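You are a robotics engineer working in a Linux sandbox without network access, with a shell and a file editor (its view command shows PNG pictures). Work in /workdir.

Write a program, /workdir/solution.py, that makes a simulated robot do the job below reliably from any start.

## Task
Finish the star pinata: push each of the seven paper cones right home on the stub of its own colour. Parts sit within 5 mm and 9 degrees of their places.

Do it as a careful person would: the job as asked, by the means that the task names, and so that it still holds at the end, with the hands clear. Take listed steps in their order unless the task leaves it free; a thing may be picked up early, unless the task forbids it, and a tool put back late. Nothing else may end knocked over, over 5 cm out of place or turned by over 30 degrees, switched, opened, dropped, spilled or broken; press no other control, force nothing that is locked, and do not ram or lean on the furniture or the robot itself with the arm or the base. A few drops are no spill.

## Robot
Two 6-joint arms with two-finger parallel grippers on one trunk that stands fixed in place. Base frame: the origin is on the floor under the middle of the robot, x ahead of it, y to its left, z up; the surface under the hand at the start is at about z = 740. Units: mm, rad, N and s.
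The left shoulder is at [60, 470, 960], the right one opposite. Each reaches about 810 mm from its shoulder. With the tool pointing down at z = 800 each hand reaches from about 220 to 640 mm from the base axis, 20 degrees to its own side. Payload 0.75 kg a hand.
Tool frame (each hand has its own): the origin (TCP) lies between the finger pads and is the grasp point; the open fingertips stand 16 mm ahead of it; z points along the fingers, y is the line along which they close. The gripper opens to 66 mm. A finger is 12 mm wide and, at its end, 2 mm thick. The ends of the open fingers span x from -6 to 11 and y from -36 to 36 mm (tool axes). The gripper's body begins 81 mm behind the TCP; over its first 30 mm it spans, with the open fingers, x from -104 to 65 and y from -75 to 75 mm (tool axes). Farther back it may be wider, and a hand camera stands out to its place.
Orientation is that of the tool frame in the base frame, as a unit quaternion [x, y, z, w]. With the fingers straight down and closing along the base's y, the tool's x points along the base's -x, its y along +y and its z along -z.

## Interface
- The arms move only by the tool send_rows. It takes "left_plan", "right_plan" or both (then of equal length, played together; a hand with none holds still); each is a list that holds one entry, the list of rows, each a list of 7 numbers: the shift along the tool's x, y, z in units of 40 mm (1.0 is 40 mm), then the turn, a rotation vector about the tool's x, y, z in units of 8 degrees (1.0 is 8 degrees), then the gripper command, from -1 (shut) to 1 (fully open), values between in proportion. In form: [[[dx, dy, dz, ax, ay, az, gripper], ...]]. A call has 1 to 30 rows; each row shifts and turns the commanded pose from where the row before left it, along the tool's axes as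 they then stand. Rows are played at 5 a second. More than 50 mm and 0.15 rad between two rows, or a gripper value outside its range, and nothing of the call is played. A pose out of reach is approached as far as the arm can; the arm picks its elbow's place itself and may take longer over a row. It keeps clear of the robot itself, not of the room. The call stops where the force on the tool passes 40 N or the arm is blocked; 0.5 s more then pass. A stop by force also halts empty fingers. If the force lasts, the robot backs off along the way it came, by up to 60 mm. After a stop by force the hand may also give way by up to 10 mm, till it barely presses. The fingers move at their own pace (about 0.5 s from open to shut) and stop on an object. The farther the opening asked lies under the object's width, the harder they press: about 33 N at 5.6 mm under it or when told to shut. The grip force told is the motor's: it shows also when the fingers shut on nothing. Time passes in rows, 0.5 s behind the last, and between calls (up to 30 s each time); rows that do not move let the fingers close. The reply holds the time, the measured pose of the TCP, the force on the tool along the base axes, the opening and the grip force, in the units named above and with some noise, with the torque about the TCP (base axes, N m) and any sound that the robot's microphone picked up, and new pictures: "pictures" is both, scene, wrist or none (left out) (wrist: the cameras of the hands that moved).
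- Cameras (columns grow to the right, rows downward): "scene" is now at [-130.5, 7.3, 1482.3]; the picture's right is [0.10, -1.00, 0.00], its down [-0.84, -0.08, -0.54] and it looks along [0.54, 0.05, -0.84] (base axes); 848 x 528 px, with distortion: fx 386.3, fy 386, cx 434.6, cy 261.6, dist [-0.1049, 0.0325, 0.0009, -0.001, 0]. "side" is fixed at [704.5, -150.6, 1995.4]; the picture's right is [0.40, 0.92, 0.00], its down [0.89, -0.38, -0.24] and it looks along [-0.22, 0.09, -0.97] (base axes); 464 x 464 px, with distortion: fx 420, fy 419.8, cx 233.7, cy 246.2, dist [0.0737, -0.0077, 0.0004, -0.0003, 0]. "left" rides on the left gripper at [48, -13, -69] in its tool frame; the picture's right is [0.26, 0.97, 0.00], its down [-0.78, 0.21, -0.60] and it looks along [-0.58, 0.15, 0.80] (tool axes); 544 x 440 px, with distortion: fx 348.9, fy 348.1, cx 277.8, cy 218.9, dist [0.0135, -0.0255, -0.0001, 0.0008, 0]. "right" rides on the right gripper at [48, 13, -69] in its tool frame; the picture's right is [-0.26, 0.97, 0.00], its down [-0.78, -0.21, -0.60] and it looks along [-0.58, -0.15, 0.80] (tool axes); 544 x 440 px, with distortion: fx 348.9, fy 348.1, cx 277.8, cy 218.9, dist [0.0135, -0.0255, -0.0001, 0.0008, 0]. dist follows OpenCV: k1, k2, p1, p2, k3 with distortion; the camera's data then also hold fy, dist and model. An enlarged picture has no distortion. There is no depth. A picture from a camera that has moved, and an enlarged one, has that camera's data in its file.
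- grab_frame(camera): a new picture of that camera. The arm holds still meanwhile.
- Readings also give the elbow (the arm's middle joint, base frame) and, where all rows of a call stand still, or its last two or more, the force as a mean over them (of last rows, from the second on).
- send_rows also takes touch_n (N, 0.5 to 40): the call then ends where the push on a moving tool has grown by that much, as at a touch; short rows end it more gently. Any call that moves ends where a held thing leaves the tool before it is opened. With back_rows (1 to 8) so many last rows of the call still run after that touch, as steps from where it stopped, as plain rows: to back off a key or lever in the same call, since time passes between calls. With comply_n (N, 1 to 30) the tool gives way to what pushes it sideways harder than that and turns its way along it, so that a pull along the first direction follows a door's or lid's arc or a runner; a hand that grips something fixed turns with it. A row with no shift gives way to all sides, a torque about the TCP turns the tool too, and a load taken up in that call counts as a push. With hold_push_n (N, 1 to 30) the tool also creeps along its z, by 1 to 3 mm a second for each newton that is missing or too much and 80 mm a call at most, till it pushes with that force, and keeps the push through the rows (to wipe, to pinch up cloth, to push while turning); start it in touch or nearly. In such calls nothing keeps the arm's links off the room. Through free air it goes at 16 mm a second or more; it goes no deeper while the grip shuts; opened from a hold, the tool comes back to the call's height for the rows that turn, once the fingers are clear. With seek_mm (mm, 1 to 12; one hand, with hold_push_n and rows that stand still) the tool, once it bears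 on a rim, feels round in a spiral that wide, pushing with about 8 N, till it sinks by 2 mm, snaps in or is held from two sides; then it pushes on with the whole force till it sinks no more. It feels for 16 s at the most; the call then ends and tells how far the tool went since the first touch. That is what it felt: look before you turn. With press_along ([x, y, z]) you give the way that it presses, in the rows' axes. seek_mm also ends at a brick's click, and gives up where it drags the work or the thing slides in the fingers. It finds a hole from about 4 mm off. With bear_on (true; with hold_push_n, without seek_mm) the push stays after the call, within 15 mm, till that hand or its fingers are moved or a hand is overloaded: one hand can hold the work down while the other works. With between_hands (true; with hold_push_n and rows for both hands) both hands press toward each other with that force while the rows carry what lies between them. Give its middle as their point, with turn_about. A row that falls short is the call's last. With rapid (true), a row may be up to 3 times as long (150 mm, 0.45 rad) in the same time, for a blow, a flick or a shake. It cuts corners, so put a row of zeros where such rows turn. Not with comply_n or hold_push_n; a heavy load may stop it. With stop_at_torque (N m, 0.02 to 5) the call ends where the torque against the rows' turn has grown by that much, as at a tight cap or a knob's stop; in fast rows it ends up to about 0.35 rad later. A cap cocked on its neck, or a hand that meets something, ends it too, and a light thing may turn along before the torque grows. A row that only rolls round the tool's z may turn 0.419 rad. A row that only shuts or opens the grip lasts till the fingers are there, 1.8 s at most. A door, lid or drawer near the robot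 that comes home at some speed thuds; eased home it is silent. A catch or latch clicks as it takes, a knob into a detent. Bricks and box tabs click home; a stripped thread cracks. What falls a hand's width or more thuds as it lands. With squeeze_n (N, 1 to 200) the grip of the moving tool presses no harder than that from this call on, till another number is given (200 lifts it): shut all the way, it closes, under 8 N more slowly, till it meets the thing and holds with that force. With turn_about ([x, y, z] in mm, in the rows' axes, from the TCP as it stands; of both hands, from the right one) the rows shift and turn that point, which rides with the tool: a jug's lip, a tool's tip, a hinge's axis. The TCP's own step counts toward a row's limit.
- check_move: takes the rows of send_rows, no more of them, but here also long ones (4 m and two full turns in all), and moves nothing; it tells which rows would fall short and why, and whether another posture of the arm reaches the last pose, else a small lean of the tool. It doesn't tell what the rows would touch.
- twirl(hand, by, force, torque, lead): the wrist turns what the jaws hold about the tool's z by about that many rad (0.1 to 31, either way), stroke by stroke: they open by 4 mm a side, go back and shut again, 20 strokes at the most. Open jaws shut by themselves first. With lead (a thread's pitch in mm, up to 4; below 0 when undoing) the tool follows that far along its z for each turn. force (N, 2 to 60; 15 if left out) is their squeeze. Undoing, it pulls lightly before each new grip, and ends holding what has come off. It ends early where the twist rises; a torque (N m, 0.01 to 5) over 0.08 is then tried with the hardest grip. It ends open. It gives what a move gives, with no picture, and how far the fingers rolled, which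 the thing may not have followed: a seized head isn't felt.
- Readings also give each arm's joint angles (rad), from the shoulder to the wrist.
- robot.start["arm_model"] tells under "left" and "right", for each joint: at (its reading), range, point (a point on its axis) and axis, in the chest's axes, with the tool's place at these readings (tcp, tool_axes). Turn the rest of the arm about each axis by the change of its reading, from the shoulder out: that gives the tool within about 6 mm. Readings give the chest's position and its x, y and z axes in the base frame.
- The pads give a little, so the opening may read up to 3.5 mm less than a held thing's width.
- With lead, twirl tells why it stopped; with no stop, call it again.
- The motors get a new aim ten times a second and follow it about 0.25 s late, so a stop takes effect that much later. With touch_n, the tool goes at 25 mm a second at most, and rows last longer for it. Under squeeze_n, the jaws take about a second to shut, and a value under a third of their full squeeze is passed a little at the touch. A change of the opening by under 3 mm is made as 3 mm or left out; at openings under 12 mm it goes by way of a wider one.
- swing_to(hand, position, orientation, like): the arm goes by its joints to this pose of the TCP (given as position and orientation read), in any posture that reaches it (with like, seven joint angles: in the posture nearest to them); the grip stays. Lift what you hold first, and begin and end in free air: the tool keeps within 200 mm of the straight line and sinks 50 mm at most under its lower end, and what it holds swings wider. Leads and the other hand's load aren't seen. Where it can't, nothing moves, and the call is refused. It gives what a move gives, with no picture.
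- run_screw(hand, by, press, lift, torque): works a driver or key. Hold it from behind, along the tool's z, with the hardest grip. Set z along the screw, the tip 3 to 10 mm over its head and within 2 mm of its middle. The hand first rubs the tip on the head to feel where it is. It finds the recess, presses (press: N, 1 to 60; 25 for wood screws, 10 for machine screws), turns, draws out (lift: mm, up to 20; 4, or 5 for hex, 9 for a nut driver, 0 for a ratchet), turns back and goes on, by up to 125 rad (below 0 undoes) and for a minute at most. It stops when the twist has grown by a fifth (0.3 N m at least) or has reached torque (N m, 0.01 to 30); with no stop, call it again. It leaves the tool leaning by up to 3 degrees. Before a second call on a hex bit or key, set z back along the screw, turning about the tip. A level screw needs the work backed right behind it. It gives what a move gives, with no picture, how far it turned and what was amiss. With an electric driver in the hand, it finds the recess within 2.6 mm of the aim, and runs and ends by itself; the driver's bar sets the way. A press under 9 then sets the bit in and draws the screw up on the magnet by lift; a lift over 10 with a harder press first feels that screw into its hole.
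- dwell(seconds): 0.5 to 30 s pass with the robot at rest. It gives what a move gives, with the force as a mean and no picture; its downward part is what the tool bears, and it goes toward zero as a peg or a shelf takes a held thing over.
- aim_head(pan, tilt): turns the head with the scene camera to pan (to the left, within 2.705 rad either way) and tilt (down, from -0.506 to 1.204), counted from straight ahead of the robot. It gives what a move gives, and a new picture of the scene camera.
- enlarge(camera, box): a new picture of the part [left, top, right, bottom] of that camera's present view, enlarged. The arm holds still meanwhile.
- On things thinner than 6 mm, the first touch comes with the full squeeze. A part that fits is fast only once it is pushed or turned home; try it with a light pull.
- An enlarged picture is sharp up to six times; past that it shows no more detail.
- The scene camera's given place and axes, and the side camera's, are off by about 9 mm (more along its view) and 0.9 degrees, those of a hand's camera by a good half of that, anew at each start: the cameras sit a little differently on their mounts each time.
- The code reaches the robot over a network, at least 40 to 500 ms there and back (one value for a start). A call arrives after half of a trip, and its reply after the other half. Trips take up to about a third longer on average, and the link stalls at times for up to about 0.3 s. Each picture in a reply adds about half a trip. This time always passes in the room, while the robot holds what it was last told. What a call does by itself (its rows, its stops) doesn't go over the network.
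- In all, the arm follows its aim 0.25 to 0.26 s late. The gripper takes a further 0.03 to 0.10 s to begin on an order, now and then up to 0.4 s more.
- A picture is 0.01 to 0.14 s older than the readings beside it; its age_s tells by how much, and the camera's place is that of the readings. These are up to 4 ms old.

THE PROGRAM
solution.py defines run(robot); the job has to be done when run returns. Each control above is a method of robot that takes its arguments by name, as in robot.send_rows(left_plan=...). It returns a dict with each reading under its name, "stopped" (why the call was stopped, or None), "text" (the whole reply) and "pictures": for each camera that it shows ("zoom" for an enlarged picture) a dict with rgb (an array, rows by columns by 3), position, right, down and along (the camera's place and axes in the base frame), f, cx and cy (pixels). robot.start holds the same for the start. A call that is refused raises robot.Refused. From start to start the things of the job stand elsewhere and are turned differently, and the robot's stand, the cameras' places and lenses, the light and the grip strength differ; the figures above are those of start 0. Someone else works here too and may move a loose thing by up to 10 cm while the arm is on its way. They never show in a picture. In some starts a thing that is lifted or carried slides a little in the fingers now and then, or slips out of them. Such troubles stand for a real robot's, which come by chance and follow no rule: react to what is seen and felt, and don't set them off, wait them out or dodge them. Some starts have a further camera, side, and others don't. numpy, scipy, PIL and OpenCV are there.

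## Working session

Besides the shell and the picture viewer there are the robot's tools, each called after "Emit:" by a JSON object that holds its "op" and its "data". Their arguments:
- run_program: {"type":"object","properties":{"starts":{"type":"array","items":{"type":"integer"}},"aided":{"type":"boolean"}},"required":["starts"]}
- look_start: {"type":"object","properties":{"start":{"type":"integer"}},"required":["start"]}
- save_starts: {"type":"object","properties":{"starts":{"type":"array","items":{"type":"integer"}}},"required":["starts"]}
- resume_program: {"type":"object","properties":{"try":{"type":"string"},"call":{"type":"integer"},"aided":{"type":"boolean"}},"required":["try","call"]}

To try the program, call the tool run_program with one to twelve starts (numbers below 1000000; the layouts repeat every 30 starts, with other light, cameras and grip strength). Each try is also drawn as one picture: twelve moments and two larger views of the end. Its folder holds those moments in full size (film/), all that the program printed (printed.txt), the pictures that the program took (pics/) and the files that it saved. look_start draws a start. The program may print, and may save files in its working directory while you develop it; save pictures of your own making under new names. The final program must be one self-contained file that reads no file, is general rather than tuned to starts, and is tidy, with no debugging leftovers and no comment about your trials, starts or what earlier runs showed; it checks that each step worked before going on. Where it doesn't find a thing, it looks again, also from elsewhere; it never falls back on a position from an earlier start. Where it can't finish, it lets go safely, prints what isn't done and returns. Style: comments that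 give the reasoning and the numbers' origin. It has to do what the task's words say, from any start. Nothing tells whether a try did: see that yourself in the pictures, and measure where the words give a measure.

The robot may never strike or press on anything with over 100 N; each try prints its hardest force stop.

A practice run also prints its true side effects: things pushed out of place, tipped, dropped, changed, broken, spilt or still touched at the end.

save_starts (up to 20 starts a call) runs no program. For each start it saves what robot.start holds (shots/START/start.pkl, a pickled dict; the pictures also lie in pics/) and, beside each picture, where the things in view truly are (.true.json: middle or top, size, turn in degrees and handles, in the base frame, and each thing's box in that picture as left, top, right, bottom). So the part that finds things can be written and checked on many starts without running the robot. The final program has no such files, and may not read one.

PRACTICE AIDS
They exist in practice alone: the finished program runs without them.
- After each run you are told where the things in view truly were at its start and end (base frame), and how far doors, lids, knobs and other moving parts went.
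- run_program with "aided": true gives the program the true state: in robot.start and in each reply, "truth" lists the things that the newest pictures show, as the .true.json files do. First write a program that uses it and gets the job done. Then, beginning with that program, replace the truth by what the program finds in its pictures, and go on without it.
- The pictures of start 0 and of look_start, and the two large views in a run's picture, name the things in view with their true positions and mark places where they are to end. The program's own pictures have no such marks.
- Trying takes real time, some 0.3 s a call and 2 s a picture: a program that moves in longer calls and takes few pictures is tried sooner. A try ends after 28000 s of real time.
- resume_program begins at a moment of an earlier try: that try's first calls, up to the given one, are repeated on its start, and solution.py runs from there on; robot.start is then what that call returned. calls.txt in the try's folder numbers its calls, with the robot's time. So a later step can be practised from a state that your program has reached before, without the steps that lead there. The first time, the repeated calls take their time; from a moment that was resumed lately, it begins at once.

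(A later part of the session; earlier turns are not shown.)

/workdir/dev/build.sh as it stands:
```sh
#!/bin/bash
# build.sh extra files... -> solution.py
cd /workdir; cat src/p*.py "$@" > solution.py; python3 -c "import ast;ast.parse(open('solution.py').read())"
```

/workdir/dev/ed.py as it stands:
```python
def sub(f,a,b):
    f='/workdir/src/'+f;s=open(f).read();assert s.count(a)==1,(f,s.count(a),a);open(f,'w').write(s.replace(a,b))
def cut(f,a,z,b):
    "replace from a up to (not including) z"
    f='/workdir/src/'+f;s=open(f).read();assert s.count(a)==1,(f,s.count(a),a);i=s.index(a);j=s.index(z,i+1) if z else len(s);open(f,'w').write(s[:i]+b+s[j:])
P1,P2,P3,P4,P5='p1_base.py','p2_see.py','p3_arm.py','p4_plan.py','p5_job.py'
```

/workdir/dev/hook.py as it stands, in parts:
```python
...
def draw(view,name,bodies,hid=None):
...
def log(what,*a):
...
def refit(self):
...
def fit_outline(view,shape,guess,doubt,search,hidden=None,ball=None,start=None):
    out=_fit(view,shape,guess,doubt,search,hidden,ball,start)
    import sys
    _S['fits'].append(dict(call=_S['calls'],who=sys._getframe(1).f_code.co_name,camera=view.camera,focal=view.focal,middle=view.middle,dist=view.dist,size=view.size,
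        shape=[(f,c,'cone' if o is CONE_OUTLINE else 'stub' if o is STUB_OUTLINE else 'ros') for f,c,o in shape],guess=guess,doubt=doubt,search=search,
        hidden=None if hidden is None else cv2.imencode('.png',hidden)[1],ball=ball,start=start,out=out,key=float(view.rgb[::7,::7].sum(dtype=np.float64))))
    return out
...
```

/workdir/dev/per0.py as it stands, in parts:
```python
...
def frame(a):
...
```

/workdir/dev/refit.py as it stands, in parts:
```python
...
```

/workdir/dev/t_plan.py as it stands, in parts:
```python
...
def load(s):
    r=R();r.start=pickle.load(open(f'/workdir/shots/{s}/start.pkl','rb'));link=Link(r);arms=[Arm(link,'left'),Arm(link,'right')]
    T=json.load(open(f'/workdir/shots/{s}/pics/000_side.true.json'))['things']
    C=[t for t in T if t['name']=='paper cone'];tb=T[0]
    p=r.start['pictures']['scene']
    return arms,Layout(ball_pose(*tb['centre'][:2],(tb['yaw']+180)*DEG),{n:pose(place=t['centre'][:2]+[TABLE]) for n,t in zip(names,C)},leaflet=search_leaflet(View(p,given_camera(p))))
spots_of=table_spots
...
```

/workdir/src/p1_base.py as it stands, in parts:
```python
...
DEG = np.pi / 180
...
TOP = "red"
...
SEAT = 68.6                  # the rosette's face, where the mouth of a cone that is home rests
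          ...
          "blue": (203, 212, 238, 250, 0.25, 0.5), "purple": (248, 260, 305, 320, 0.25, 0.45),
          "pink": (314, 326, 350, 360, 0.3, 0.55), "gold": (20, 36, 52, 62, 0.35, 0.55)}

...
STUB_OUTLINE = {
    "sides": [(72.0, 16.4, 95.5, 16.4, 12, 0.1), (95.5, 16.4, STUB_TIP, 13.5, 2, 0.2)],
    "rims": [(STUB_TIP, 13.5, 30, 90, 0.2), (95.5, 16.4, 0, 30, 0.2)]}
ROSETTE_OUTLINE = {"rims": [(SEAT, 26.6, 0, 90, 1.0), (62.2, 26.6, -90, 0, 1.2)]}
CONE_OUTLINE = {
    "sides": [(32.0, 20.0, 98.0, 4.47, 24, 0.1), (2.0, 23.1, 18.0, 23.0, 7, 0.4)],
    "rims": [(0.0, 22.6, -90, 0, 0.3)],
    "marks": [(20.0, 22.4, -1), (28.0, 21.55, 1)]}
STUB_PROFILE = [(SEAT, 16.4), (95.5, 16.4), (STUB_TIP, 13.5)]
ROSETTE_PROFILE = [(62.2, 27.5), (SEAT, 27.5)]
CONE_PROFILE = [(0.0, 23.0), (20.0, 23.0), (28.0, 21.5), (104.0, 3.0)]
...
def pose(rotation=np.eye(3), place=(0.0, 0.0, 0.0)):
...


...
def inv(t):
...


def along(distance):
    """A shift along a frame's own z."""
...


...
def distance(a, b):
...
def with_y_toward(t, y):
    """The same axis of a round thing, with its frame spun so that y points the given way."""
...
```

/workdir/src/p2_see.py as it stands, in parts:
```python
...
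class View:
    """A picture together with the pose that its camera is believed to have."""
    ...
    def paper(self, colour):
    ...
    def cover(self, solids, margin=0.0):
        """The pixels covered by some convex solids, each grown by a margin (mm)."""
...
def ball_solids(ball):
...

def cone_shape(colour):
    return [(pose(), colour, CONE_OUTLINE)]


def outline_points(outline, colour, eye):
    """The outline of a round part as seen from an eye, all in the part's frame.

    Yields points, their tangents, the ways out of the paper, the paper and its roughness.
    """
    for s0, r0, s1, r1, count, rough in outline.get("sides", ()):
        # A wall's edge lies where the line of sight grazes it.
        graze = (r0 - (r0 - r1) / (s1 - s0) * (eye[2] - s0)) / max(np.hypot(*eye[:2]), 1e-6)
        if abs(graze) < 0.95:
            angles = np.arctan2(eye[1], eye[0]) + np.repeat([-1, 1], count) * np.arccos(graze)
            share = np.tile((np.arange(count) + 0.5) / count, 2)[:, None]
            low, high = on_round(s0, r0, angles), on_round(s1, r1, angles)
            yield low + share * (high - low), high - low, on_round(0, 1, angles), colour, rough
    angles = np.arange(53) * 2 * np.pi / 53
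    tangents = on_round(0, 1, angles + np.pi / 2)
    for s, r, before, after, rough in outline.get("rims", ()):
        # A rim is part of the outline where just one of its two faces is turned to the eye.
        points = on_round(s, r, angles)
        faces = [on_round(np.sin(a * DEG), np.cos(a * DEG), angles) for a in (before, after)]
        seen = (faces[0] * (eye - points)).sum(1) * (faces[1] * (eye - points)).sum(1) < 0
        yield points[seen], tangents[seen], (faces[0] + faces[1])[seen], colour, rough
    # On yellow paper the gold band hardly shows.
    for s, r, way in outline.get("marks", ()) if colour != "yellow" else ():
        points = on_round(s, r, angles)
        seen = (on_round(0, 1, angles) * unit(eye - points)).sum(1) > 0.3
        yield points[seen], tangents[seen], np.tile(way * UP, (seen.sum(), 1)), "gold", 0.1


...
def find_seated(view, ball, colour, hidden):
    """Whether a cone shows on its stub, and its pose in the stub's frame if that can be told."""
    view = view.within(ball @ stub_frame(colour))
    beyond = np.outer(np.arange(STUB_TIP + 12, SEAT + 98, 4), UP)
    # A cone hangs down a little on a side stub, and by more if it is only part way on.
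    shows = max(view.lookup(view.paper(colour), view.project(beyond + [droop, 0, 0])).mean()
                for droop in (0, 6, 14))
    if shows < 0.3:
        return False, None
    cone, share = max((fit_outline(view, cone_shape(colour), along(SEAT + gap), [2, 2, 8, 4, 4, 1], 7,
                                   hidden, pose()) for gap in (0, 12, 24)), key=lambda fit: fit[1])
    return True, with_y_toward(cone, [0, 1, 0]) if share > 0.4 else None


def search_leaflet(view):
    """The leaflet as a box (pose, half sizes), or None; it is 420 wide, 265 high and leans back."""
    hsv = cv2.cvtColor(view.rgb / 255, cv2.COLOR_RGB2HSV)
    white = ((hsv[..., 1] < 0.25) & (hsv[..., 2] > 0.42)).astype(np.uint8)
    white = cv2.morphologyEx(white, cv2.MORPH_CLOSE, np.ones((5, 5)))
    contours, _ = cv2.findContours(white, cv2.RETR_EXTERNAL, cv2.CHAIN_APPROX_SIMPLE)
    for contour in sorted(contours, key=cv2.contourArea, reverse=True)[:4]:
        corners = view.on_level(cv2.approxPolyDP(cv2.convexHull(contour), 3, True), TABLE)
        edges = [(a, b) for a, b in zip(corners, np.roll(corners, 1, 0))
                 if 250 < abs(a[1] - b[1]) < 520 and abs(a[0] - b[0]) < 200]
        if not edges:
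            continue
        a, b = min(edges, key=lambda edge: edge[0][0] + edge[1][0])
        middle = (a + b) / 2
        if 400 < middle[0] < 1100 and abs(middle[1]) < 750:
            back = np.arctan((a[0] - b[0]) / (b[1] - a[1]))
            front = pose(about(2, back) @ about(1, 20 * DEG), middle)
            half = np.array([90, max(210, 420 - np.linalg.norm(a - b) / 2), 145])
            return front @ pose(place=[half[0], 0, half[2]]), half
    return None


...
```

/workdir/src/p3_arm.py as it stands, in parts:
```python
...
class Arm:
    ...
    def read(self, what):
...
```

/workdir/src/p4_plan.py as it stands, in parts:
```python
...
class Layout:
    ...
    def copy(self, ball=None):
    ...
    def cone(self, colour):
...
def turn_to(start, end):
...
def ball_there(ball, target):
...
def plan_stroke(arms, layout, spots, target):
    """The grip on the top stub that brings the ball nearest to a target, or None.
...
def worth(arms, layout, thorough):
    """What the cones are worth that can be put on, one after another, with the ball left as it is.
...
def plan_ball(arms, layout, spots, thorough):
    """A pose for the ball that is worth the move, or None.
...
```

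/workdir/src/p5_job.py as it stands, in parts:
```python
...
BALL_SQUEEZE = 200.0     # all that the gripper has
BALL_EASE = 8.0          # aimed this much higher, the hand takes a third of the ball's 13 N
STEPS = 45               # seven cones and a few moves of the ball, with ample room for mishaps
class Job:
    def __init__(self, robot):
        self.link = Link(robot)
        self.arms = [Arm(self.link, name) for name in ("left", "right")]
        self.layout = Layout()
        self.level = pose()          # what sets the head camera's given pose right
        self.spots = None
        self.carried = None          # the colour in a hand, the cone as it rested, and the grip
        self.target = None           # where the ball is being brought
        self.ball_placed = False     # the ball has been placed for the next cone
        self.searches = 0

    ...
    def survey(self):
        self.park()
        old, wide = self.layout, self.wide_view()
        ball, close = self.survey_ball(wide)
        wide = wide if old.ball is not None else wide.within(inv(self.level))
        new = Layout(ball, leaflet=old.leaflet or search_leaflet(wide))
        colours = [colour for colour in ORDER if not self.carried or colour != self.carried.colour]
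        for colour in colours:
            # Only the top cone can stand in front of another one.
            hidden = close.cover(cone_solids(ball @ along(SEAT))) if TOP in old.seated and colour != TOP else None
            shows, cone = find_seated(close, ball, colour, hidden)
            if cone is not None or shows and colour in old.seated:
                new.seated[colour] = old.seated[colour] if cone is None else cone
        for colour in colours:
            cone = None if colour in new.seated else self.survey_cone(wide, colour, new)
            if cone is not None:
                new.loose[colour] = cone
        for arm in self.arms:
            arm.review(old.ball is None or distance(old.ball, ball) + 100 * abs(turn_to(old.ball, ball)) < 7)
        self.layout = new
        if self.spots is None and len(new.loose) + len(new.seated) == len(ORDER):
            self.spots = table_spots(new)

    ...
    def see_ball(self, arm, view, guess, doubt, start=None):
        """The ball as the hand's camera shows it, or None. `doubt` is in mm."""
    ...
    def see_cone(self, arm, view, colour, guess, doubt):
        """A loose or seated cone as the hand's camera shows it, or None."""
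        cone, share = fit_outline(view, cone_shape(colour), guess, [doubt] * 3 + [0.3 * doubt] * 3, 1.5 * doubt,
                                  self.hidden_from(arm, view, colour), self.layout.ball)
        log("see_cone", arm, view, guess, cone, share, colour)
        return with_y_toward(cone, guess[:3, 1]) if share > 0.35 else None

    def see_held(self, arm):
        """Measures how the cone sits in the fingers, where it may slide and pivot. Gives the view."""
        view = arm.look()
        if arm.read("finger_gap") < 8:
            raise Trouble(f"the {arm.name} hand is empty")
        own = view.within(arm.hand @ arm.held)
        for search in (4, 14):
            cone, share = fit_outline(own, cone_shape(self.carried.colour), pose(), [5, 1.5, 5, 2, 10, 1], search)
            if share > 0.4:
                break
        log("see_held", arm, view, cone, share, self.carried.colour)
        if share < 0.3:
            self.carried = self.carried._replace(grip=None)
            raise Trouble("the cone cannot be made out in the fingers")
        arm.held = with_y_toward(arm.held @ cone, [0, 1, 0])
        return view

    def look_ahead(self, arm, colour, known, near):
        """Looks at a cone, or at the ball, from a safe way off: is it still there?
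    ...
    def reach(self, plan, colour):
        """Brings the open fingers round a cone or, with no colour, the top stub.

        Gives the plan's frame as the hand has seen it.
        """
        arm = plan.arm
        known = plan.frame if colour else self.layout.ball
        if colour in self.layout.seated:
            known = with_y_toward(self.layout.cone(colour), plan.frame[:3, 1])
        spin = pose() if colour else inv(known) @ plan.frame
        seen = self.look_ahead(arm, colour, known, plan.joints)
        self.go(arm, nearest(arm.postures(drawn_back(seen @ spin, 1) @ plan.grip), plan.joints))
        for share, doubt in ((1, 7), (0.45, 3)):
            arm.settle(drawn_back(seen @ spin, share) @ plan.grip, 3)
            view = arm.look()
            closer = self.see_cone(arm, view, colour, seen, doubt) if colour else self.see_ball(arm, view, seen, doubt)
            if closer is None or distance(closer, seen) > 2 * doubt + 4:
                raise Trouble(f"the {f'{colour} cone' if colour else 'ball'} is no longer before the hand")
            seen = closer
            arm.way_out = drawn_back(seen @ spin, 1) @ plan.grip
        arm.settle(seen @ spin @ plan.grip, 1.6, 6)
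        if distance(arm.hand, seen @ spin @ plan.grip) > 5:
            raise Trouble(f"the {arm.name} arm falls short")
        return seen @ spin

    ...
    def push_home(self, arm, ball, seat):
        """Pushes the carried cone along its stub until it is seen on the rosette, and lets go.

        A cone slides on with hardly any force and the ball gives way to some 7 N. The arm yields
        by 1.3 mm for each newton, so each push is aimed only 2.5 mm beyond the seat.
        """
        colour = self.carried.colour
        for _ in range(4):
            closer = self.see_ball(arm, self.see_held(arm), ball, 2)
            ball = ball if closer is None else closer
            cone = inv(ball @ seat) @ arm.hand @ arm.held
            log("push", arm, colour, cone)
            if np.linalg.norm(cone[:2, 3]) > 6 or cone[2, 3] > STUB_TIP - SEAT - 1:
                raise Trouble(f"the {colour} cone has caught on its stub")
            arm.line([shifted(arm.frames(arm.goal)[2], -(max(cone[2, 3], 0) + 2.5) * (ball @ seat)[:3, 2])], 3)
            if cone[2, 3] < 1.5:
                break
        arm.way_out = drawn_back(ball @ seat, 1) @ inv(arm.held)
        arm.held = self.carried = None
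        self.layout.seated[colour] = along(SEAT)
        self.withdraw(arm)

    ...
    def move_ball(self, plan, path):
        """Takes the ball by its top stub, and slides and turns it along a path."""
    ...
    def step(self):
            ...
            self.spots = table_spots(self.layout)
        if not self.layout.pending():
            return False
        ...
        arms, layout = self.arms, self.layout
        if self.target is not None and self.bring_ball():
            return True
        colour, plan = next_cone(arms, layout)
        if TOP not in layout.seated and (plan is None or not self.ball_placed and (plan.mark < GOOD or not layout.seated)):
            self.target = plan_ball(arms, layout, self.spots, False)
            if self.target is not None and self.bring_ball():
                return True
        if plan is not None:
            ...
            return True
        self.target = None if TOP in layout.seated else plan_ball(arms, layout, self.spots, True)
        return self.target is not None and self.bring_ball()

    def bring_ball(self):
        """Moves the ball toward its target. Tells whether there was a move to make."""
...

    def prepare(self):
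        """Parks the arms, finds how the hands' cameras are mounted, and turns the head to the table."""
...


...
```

View /tmp/m.jpg

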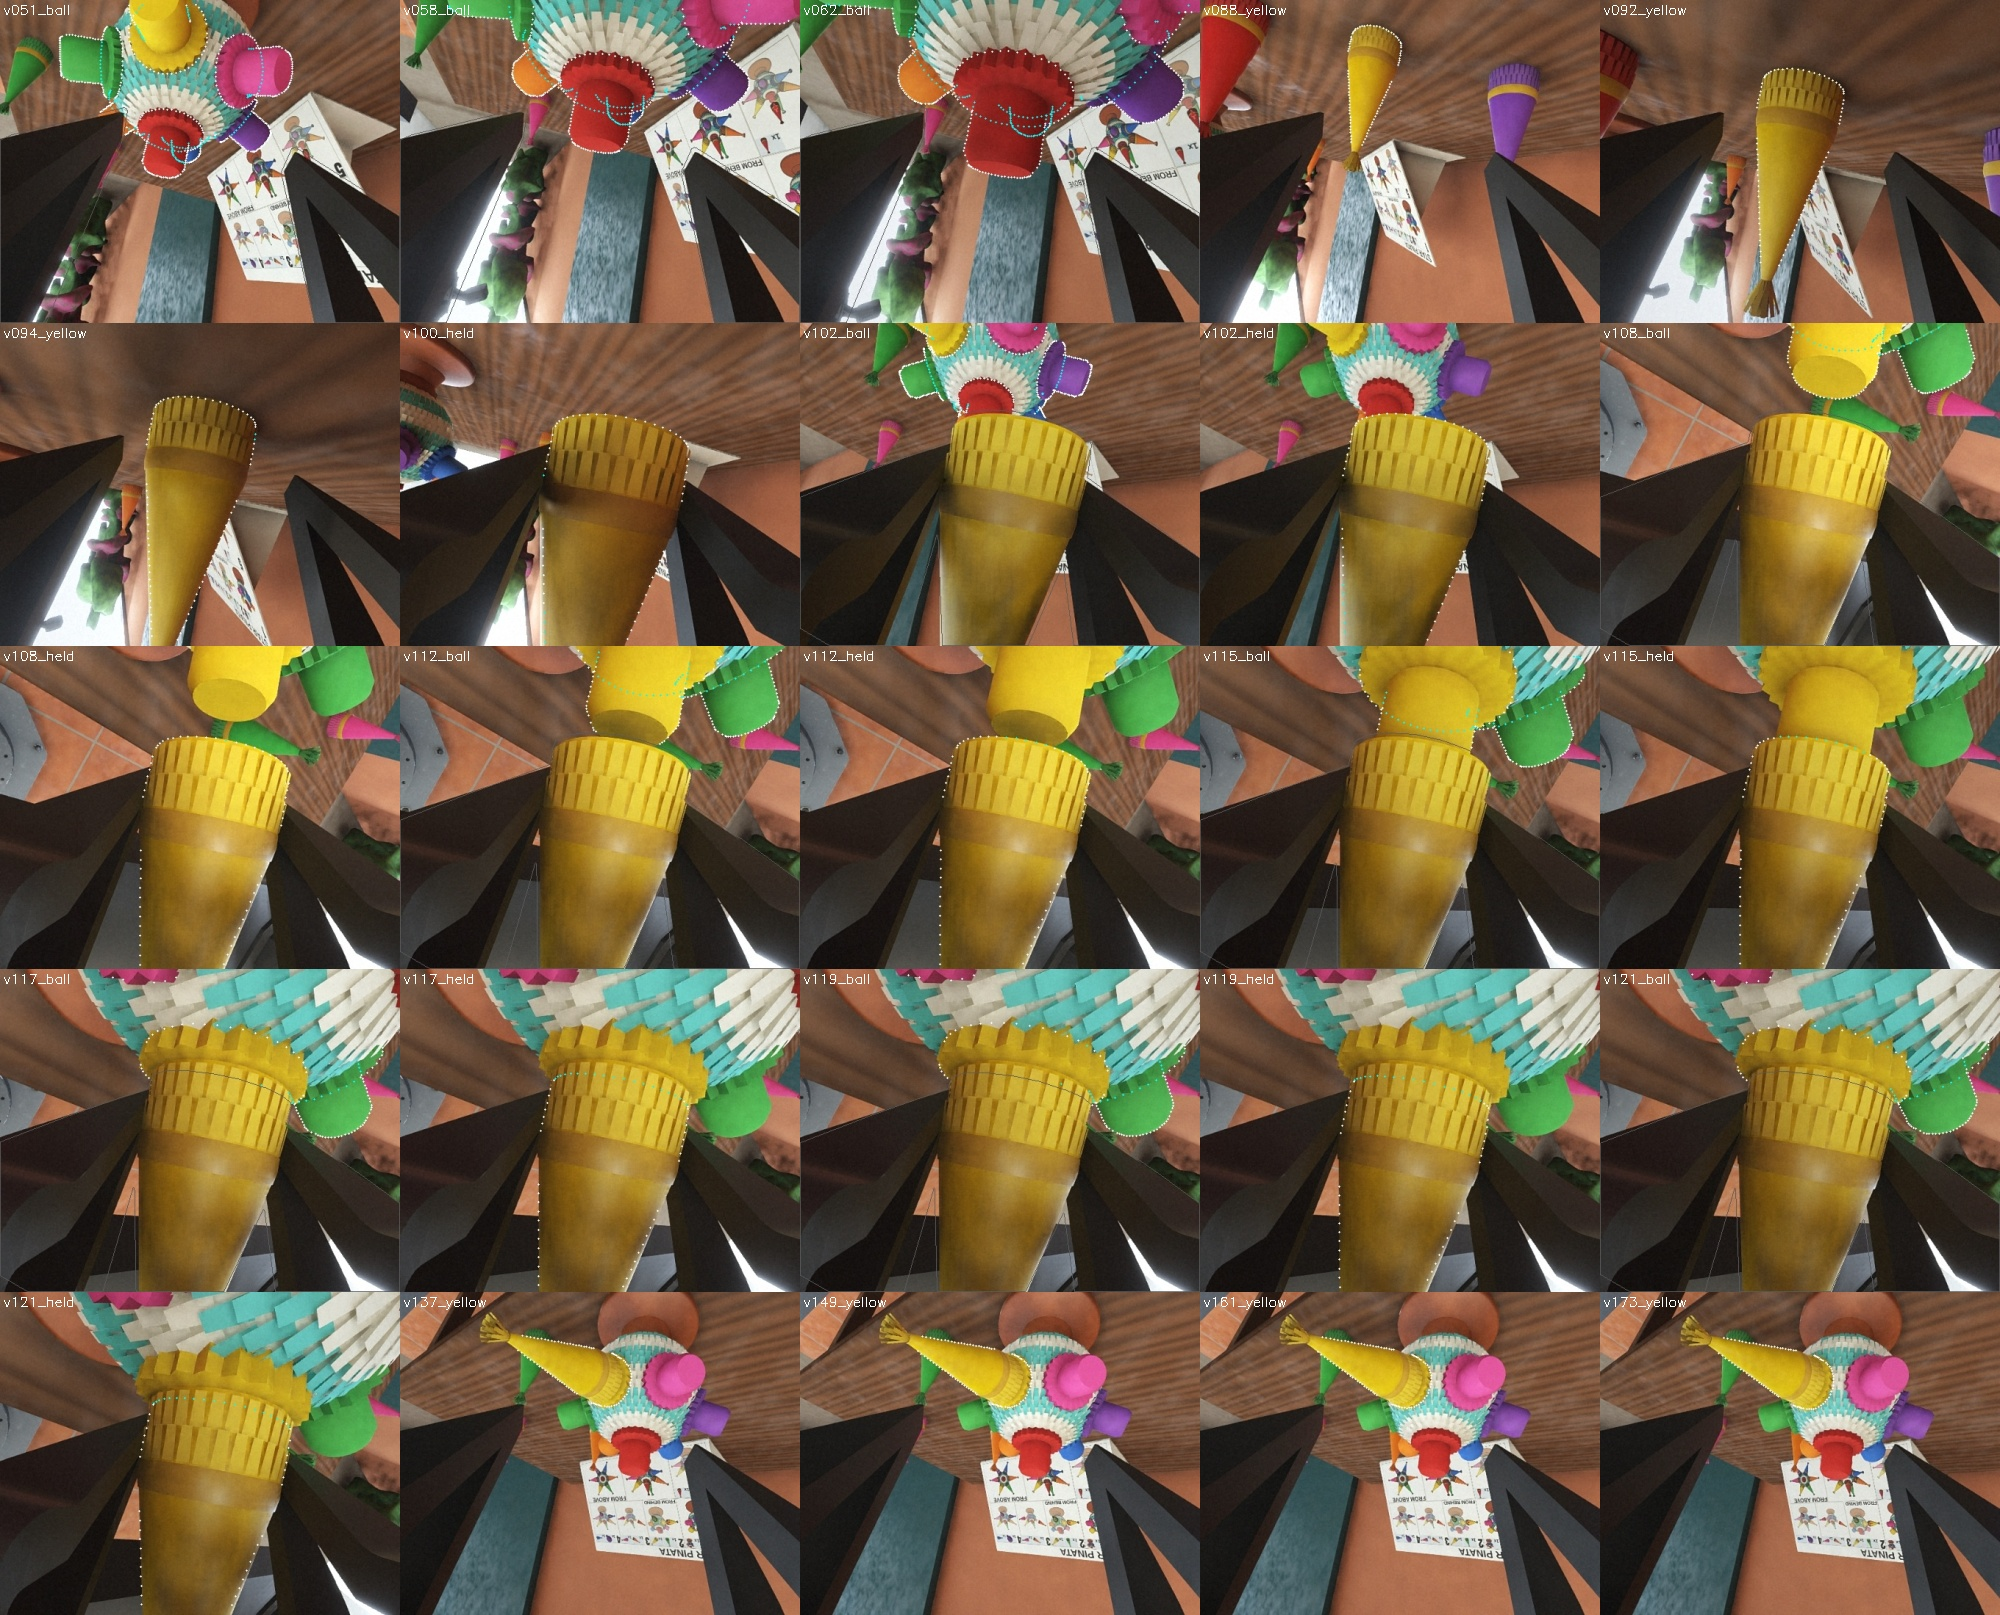

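```bash
cd /workdir && ls runs/016_start2/pics | grep png | tr '\n' ' ' | head -c 1500; python3 - <<'E'
import cv2,numpy as np,glob
fs=sorted(glob.glob('runs/016_start2/pics/*_scene.png'));a=cv2.imread(fs[2])
z=sorted(glob.glob('runs/016_start2/pics/*_zoom.png'));b=cv2.imread(z[-7]);b=cv2.resize(b,(848,528))
ls=sorted(glob.glob('runs/016_start2/pics/*_left.png'))
t=[]
for f in (ls[-14],ls[-9],ls[-1]):
    im=cv2.imread(f);h=cv2.cvtColor(cv2.blur(im.astype(np.float32),(2,2))/255,cv2.COLOR_BGR2HSV)[...,0]
    t.append(cv2.applyColorMap(np.clip((h-20)/40*255,0,255).astype(np.uint8),cv2.COLORMAP_TURBO))
t=np.hstack(t);t=np.pad(t,((0,0),(0,1696-t.shape[1]),(0,0)))
cv2.imwrite('/tmp/m.jpg',np.vstack([np.hstack([a,b]),t]))
E
```

```text
000_left.png 000_right.png 000_scene.png 000_side.png 004_left.png 005_right.png 006_scene.png 007_scene.png 008_zoom.png 009_zoom.png 010_zoom.png 011_zoom.png 012_zoom.png 013_zoom.png 014_zoom.png 015_zoom.png 017_scene.png 019_left.png 022_left.png 025_left.png 028_scene.png 029_zoom.png 030_zoom.png 031_zoom.png 032_zoom.png 033_zoom.png 034_zoom.png 035_zoom.png 036_zoom.png 038_scene.png 040_right.png 043_right.png 046_right.png 049_scene.png 050_zoom.png 051_zoom.png 052_zoom.png 053_zoom.png 054_zoom.png 055_zoom.png 056_zoom.png 057_zoom.png 058_scene.png 061_left.png 069_left.png 074_left.png 081_left.png 083_left.png 087_left.png 094_scene.png 095_zoom.png 096_zoom.png 097_zoom.png 098_zoom.png 099_zoom.png 100_zoom.png 101_zoom.png 102_zoom.png 103_scene.png 105_left.png 110_left.png 112_left.png 120_left.png 122_left.png 129_left.png 133_left.png 137_left.png 139_left.png 142_left.png 144_left.png 151_scene.png 152_zoom.png 153_zoom.png 154_zoom.png 155_zoom.png 156_zoom.png 157_zoom.png 158_zoom.png 159_scene.png 161_left.png 164_scene.png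 165_zoom.png 166_zoom.png 167_zoom.png 168_zoom.png 169_zoom.png 170_zoom.png 171_zoom.png 172_scene.png 174_left.png 176_scene.png 177_zoom.png 178_zoom.png 179_zoom.png 180_zoom.png 181_zoom.png 182_zoom.png 183_zoom.png 184_scene.png 186_left.png 188_scene.png 189_zoom.png 190_zoom.png 191_zoom.png 192_zoom.png 193_zoom.png 194_zoom.png 195_zoom.png 196_scene.png 198_left.png 200_scene.png 201_zoom.png 202_zoom.png 203_zoo
```

View /tmp/m.jpg

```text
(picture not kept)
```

```bash
cd /workdir && cat > /tmp/e.py <<'E'
exec(open('/workdir/dev/ed.py').read())
sub(P1,'''"gold": (20, 36, 52, 62, 0.35, 0.55)}''','''"gold": (20, 36, 52, 62, 0.35, 0.55),
          "gold on yellow": (10, 20, 32, 52, 0.3, 0.5)}''')
sub(P1,'''    "rims": [(0.0, 22.6, -90, 0, 0.3)],
    "marks": [(20.0, 22.4, -1), (28.0, 21.55, 1)]}
''','''    "marks": [(20.0, 22.4, -1), (28.0, 21.55, 1)]}
MOUTH_OUTLINE = {"rims": [(0.0, 22.6, -90, 0, 0.3)]}
''')
sub(P2,'''def cone_shape(colour):
    return [(pose(), colour, CONE_OUTLINE)]
''','''def cone_shape(colour, on_stub=False):
    """A cone's outline. Its mouth does not show against a stub of the same paper."""
    return [(pose(), colour, CONE_OUTLINE)] + ([] if on_stub else [(pose(), colour, MOUTH_OUTLINE)])
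''')
sub(P2,'''    # On yellow paper the gold band hardly shows.
    for s, r, way in outline.get("marks", ()) if colour != "yellow" else ():
''','''    gold = "gold on yellow" if colour == "yellow" else "gold"
    for s, r, way in outline.get("marks", ()):
''')
sub(P2,'''(seen.sum(), 1)), "gold", 0.1''','''(seen.sum(), 1)), gold, 0.1''')
sub(P2,'fit_outline(view, cone_shape(colour), along(SEAT + gap)','fit_outline(view, cone_shape(colour, True), along(SEAT + gap)')
sub(P2,'def search_leaflet(view):','def search_leaflet(view, hidden):')
sub(P2,'''    white = cv2.morphologyEx(white, cv2.MORPH_CLOSE, np.ones((5, 5)))
''','''    white = cv2.morphologyEx(white * (1 - hidden), cv2.MORPH_CLOSE, np.ones((5, 5)))
''')
sub(P5,'search_leaflet(wide))','search_leaflet(wide, wide.cover(ball_solids(ball), 4)))')
sub(P5,'''fit_outline(view, cone_shape(colour), guess, [doubt] * 3 + [0.3 * doubt] * 3, 1.5 * doubt,
                                  self''','''fit_outline(view, cone_shape(colour, colour in self.layout.seated), guess,
                                  [doubt] * 3 + [0.3 * doubt] * 3, 1.5 * doubt,
                                  self''')
sub(P5,'def see_held(self, arm):','def see_held(self, arm, on_stub=False):')
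sub(P5,'cone_shape(self.carried.colour), pose()','cone_shape(self.carried.colour, on_stub), pose()')
sub(P5,'closer = self.see_ball(arm, self.see_held(arm), ball, 2)','closer = self.see_ball(arm, self.see_held(arm, True), ball, 2)')
sub(P5,'''        if colour in self.layout.seated:
            known = with_y_toward(self.layout.cone(colour), plan.frame[:3, 1])
        spin = pose() if colour else inv(known) @ plan.frame
        seen = self.look_ahead(arm, colour, known, plan.joints)
''','''        spin = pose() if colour else inv(known) @ plan.frame
        if colour in self.layout.seated:
            ball = self.look_ahead(arm, None, self.layout.ball, plan.joints)
            seen = with_y_toward(self.layout.copy(ball).cone(colour), plan.frame[:3, 1])
        else:
            seen = self.look_ahead(arm, colour, known, plan.joints)
''')
sub(P5,"BALL_EASE = 8.0          # aimed this much higher, the hand takes a third of the ball's 13 N","BALL_EASE = 13.0         # aimed this much higher, the hand takes half of the ball's 13 N")
E
python3 /tmp/e.py && sed -i "s/search_leaflet(View(p,given_camera(p)))/search_leaflet(View(p,given_camera(p)),0)/" dev/t_plan.py && sed -i "s/'cone' if o is CONE_OUTLINE else/'cone' if o is CONE_OUTLINE else 'mouth' if o is MOUTH_OUTLINE else/" dev/hook.py && cat >> dev/refit.py <<'E'
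OUT={'cone':CONE_OUTLINE,'mouth':MOUTH_OUTLINE,'stub':STUB_OUTLINE,'ros':ROSETTE_OUTLINE}
def fits(run):
    pics={}
    for f in glob.glob(f'/workdir/runs/{run}/pics/*.png'):
        pics[float(cv2.imread(f)[:,:,::-1][::7,::7].sum(dtype=np.float64))]=f
    out=[]
    for F in pickle.load(open(f'/workdir/runs/{run}/fits.pkl','rb')):
        if F['key'] not in pics:continue
        F['file']=pics[F['key']];F['shape']=[(f,c,OUT[o]) for f,c,o in F['shape']];out.append(F)
    return out
def view_of(F):
    return View(dict(rgb=cv2.imread(F['file'])[:,:,::-1].copy(),f=F['focal'][0],fy=F['focal'][1],cx=F['middle'][0],cy=F['middle'][1],dist=F['dist']),F['camera'])
def hid_of(F):return None if F['hidden'] is None else cv2.imdecode(F['hidden'],0)
def redo(F,**k):
    G={**F,**k};return fit_outline(view_of(G),G['shape'],G['guess'],G['doubt'],G['search'],hid_of(G),G['ball'],G['start'])
def sheet(ims,cols,w=480,out='/tmp/m.jpg'):
    ims=[cv2.resize(i,(w,int(i.shape[0]*w/i.shape[1])),interpolation=cv2.INTER_AREA) for i in ims];h=max(i.shape[0] for i in ims)
    ims=[np.pad(i,((0,h-i.shape[0]),(0,0),(0,0))) for i in ims]
    while len(ims)%cols:ims.append(ims[0]*0)
    cv2.imwrite(out,np.vstack([np.hstack(ims[i:i+cols]) for i in range(0,len(ims),cols)]))
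E
cat > /tmp/t1.py <<'E'
exec(open('/workdir/dev/refit.py').read())
ims=[]
for F in fits('016_start2'):
    if F['who']=='see_held' or F['who']=='<genexpr>' and F['call']<150:
        on=F['call']>=115
        sh=cone_shape('yellow',on);c,s=redo(F,shape=sh)
        print(F['call'],F['who'],f"{F['out'][1]:.2f} -> {s:.2f}",F['out'][0][:3,3],c[:3,3],c[:2,2]/DEG)
        ims.append(draw(view_of(F),sh,c,text=f"{F['call']} {s:.2f}"))
sheet(ims[:12],4)
E
python3 /tmp/t1.py
```

```text
100 see_held 0.92 -> 0.72 [0.2 0.7 0.8] [-0.3  0.6  0.8] [-0.3  0.2]
102 see_held 0.85 -> 0.87 [-0.4 -0.2  0. ] [-1.3 -0.3  0.8] [-0.5 -0.8]
108 see_held 0.97 -> 0.89 [0.2 0.3 0.2] [-0.6  0.   0.3] [ 0.5 -1.2]
112 see_held 0.90 -> 0.84 [ 0.2  0.1 -0.1] [-0.7 -0.2  0.1] [1.1 0.2]
115 see_held 0.80 -> 0.79 [-0.3 -0.   0. ] [-1.2 -0.3 -0. ] [1.6 0.3]
117 see_held 0.59 -> 0.80 [-0.7  0.1  3.4] [-2.5 -0.7 -0. ] [1.  0.4]
119 see_held 0.59 -> 0.84 [-0.5  0.1  0.5] [-1.6 -0.7 -3. ] [-2.1  0.6]
121 see_held 0.59 -> 0.79 [-1.2 -0.2 -0.1] [-2.2 -0.9 -2.7] [-1.9  1.3]
128 <genexpr> 0.48 -> 0.86 [-4.6 -1.5 59.9] [ 0.6  0.3 70.3] [0.7 0.2]
128 <genexpr> 0.58 -> 0.86 [-1.5  0.  72.8] [-0.   0.2 71.5] [0.5 0.1]
128 <genexpr> 0.58 -> 0.86 [-2.  -0.1 74.1] [-0.7  0.1 72.8] [0.2 0.1]
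140 <genexpr> 0.48 -> 0.88 [-4.4 -1.9 60.1] [ 0.6  0.2 70.1] [0.8 0.2]
140 <genexpr> 0.58 -> 0.88 [-1.5 -0.  72.6] [-0.   0.1 71.3] [0.5 0.2]
140 <genexpr> 0.58 -> 0.88 [-2.  -0.1 74. ] [-0.7  0.  72.7] [0.2 0.2]
```

View /tmp/m.jpg

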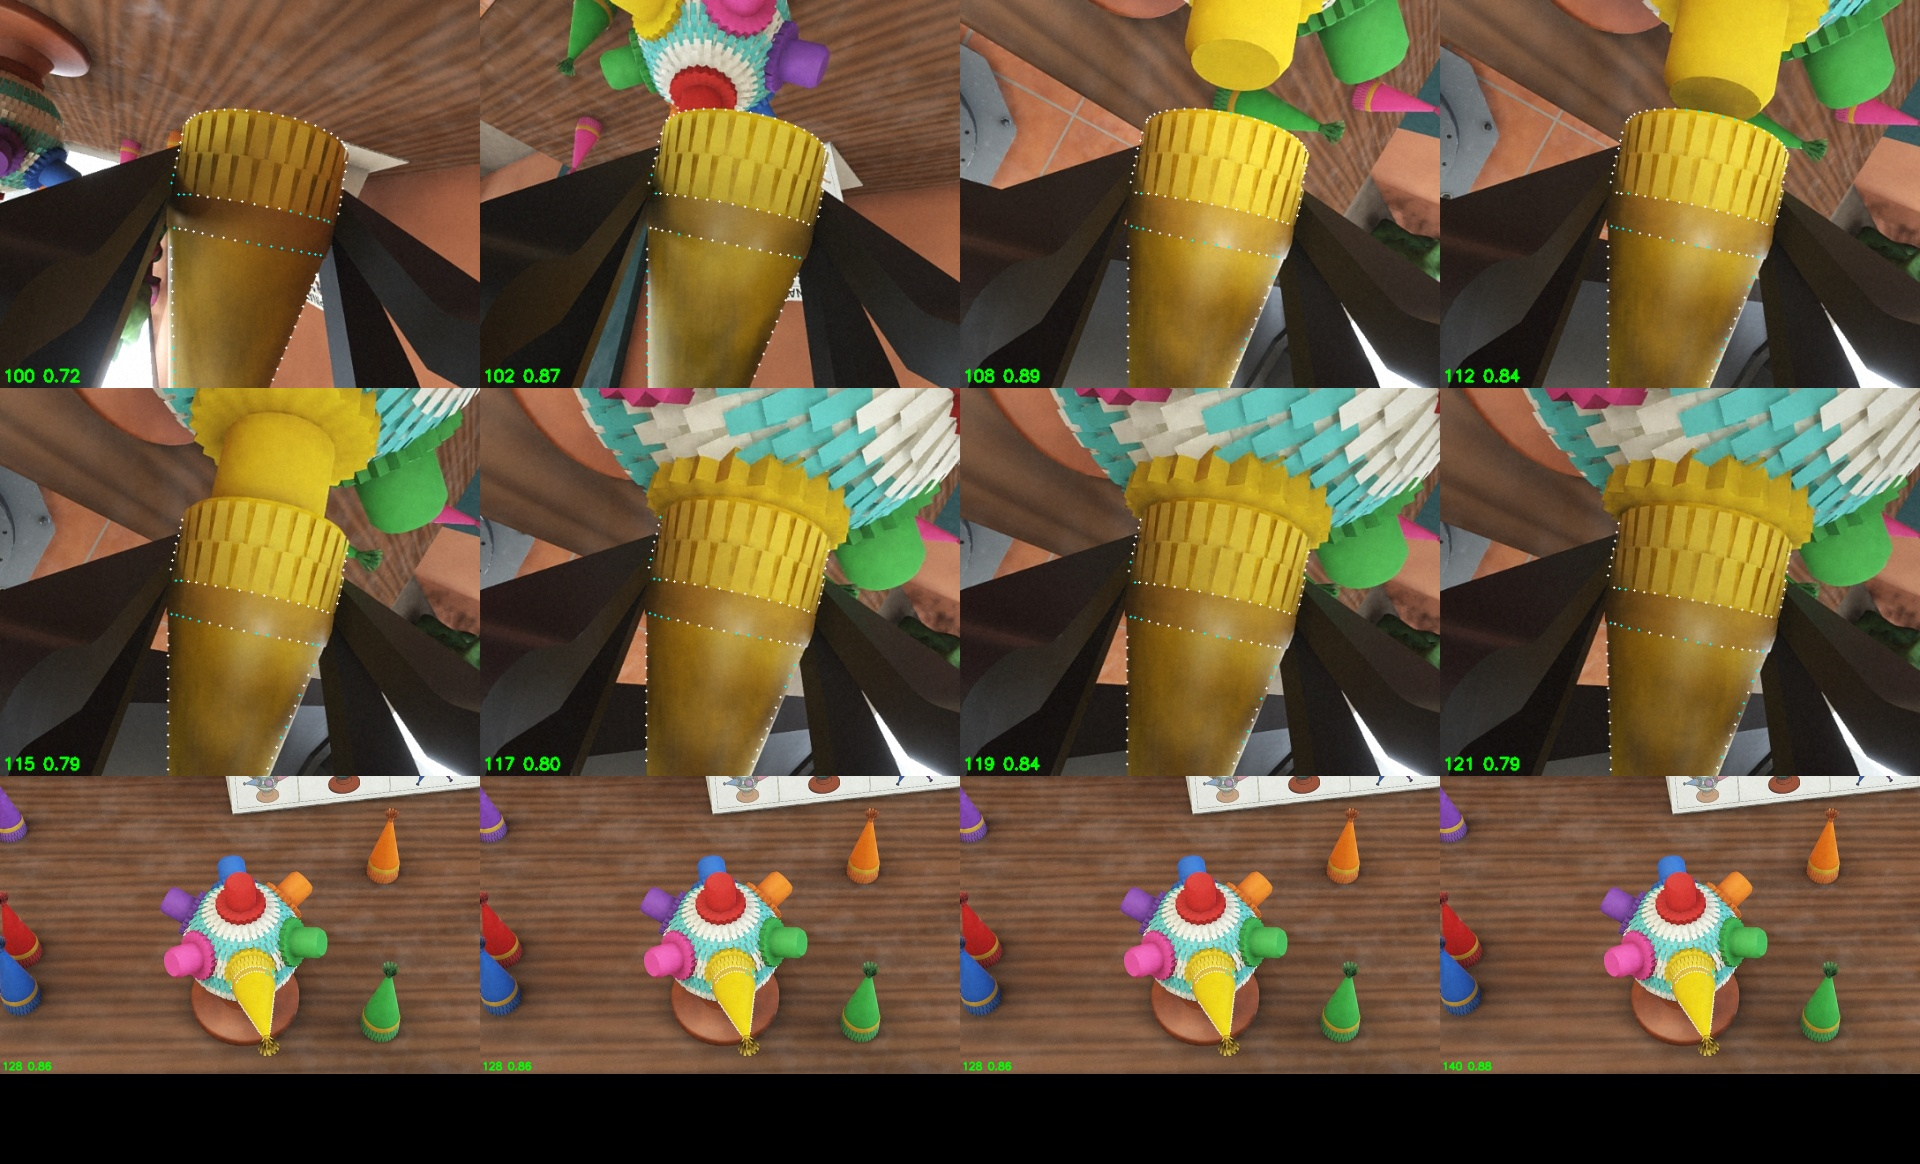

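```bash
cd /workdir && cat > /tmp/e.py <<'E'
exec(open('/workdir/dev/ed.py').read())
cut(P2,"    cone, share = max((fit_outline(view, cone_shape(colour, True)","    return True, with_y",'''    cone, share = max((fit_outline(view, cone_shape(colour, True), along(SEAT), [1, 1, 12, 4, 4, 1], 7,
                                   hidden, pose(), along(SEAT + gap)) for gap in (0, 12, 24)),
                      key=lambda fit: fit[1])
''')
cut(P5,"    def bring_ball(self):","    def prepare(",'''    def aim_ball(self, thorough):
        """Chooses a better pose for the ball and sets out for it. Tells whether there was one."""
        self.target, self.strokes = plan_ball(self.arms, self.layout, self.spots, thorough), 0
        return self.bring_ball()

    def bring_ball(self):
        """Moves the ball toward its target. Tells whether there was a move to make."""
        arms, layout, target = self.arms, self.layout, self.target
        stroke = None
        if target is not None and self.strokes < 7 and not ball_there(layout.ball, target):
            near = self.strokes and distance(layout.ball, target) < 40 and abs(turn_to(layout.ball, target)) < 15 * DEG
            if not near or worth(arms, layout, True) < worth(arms, layout.copy(target), True) - 8:
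                stroke = plan_stroke(arms, layout, self.spots, target)
        if stroke is None:
            self.target = None
            return False
        log("stroke", self.target, *stroke)
        self.strokes += 1
        self.ball_placed = True
        self.move_ball(*stroke)
        return True

''')
sub(P5,"        if self.target is not None and self.bring_ball():\n            return True\n        colour, plan = next_cone","        if self.bring_ball():\n            return True\n        colour, plan = next_cone")
sub(P5,'''            self.target = plan_ball(arms, layout, self.spots, False)
            if self.target is not None and self.bring_ball():
''','''            if self.aim_ball(False):
''')
sub(P5,'''        self.target = None if TOP in layout.seated else plan_ball(arms, layout, self.spots, True)
        return self.target is not None and self.bring_ball()
''','''        return TOP not in layout.seated and self.aim_ball(True)
''')
sub(P5,"        self.ball_placed = False     #","        self.strokes = 0             # made toward that target\n        self.ball_placed = False     #")
E
python3 /tmp/e.py && dev/build.sh dev/hook.py
```

```text
(no output)
```

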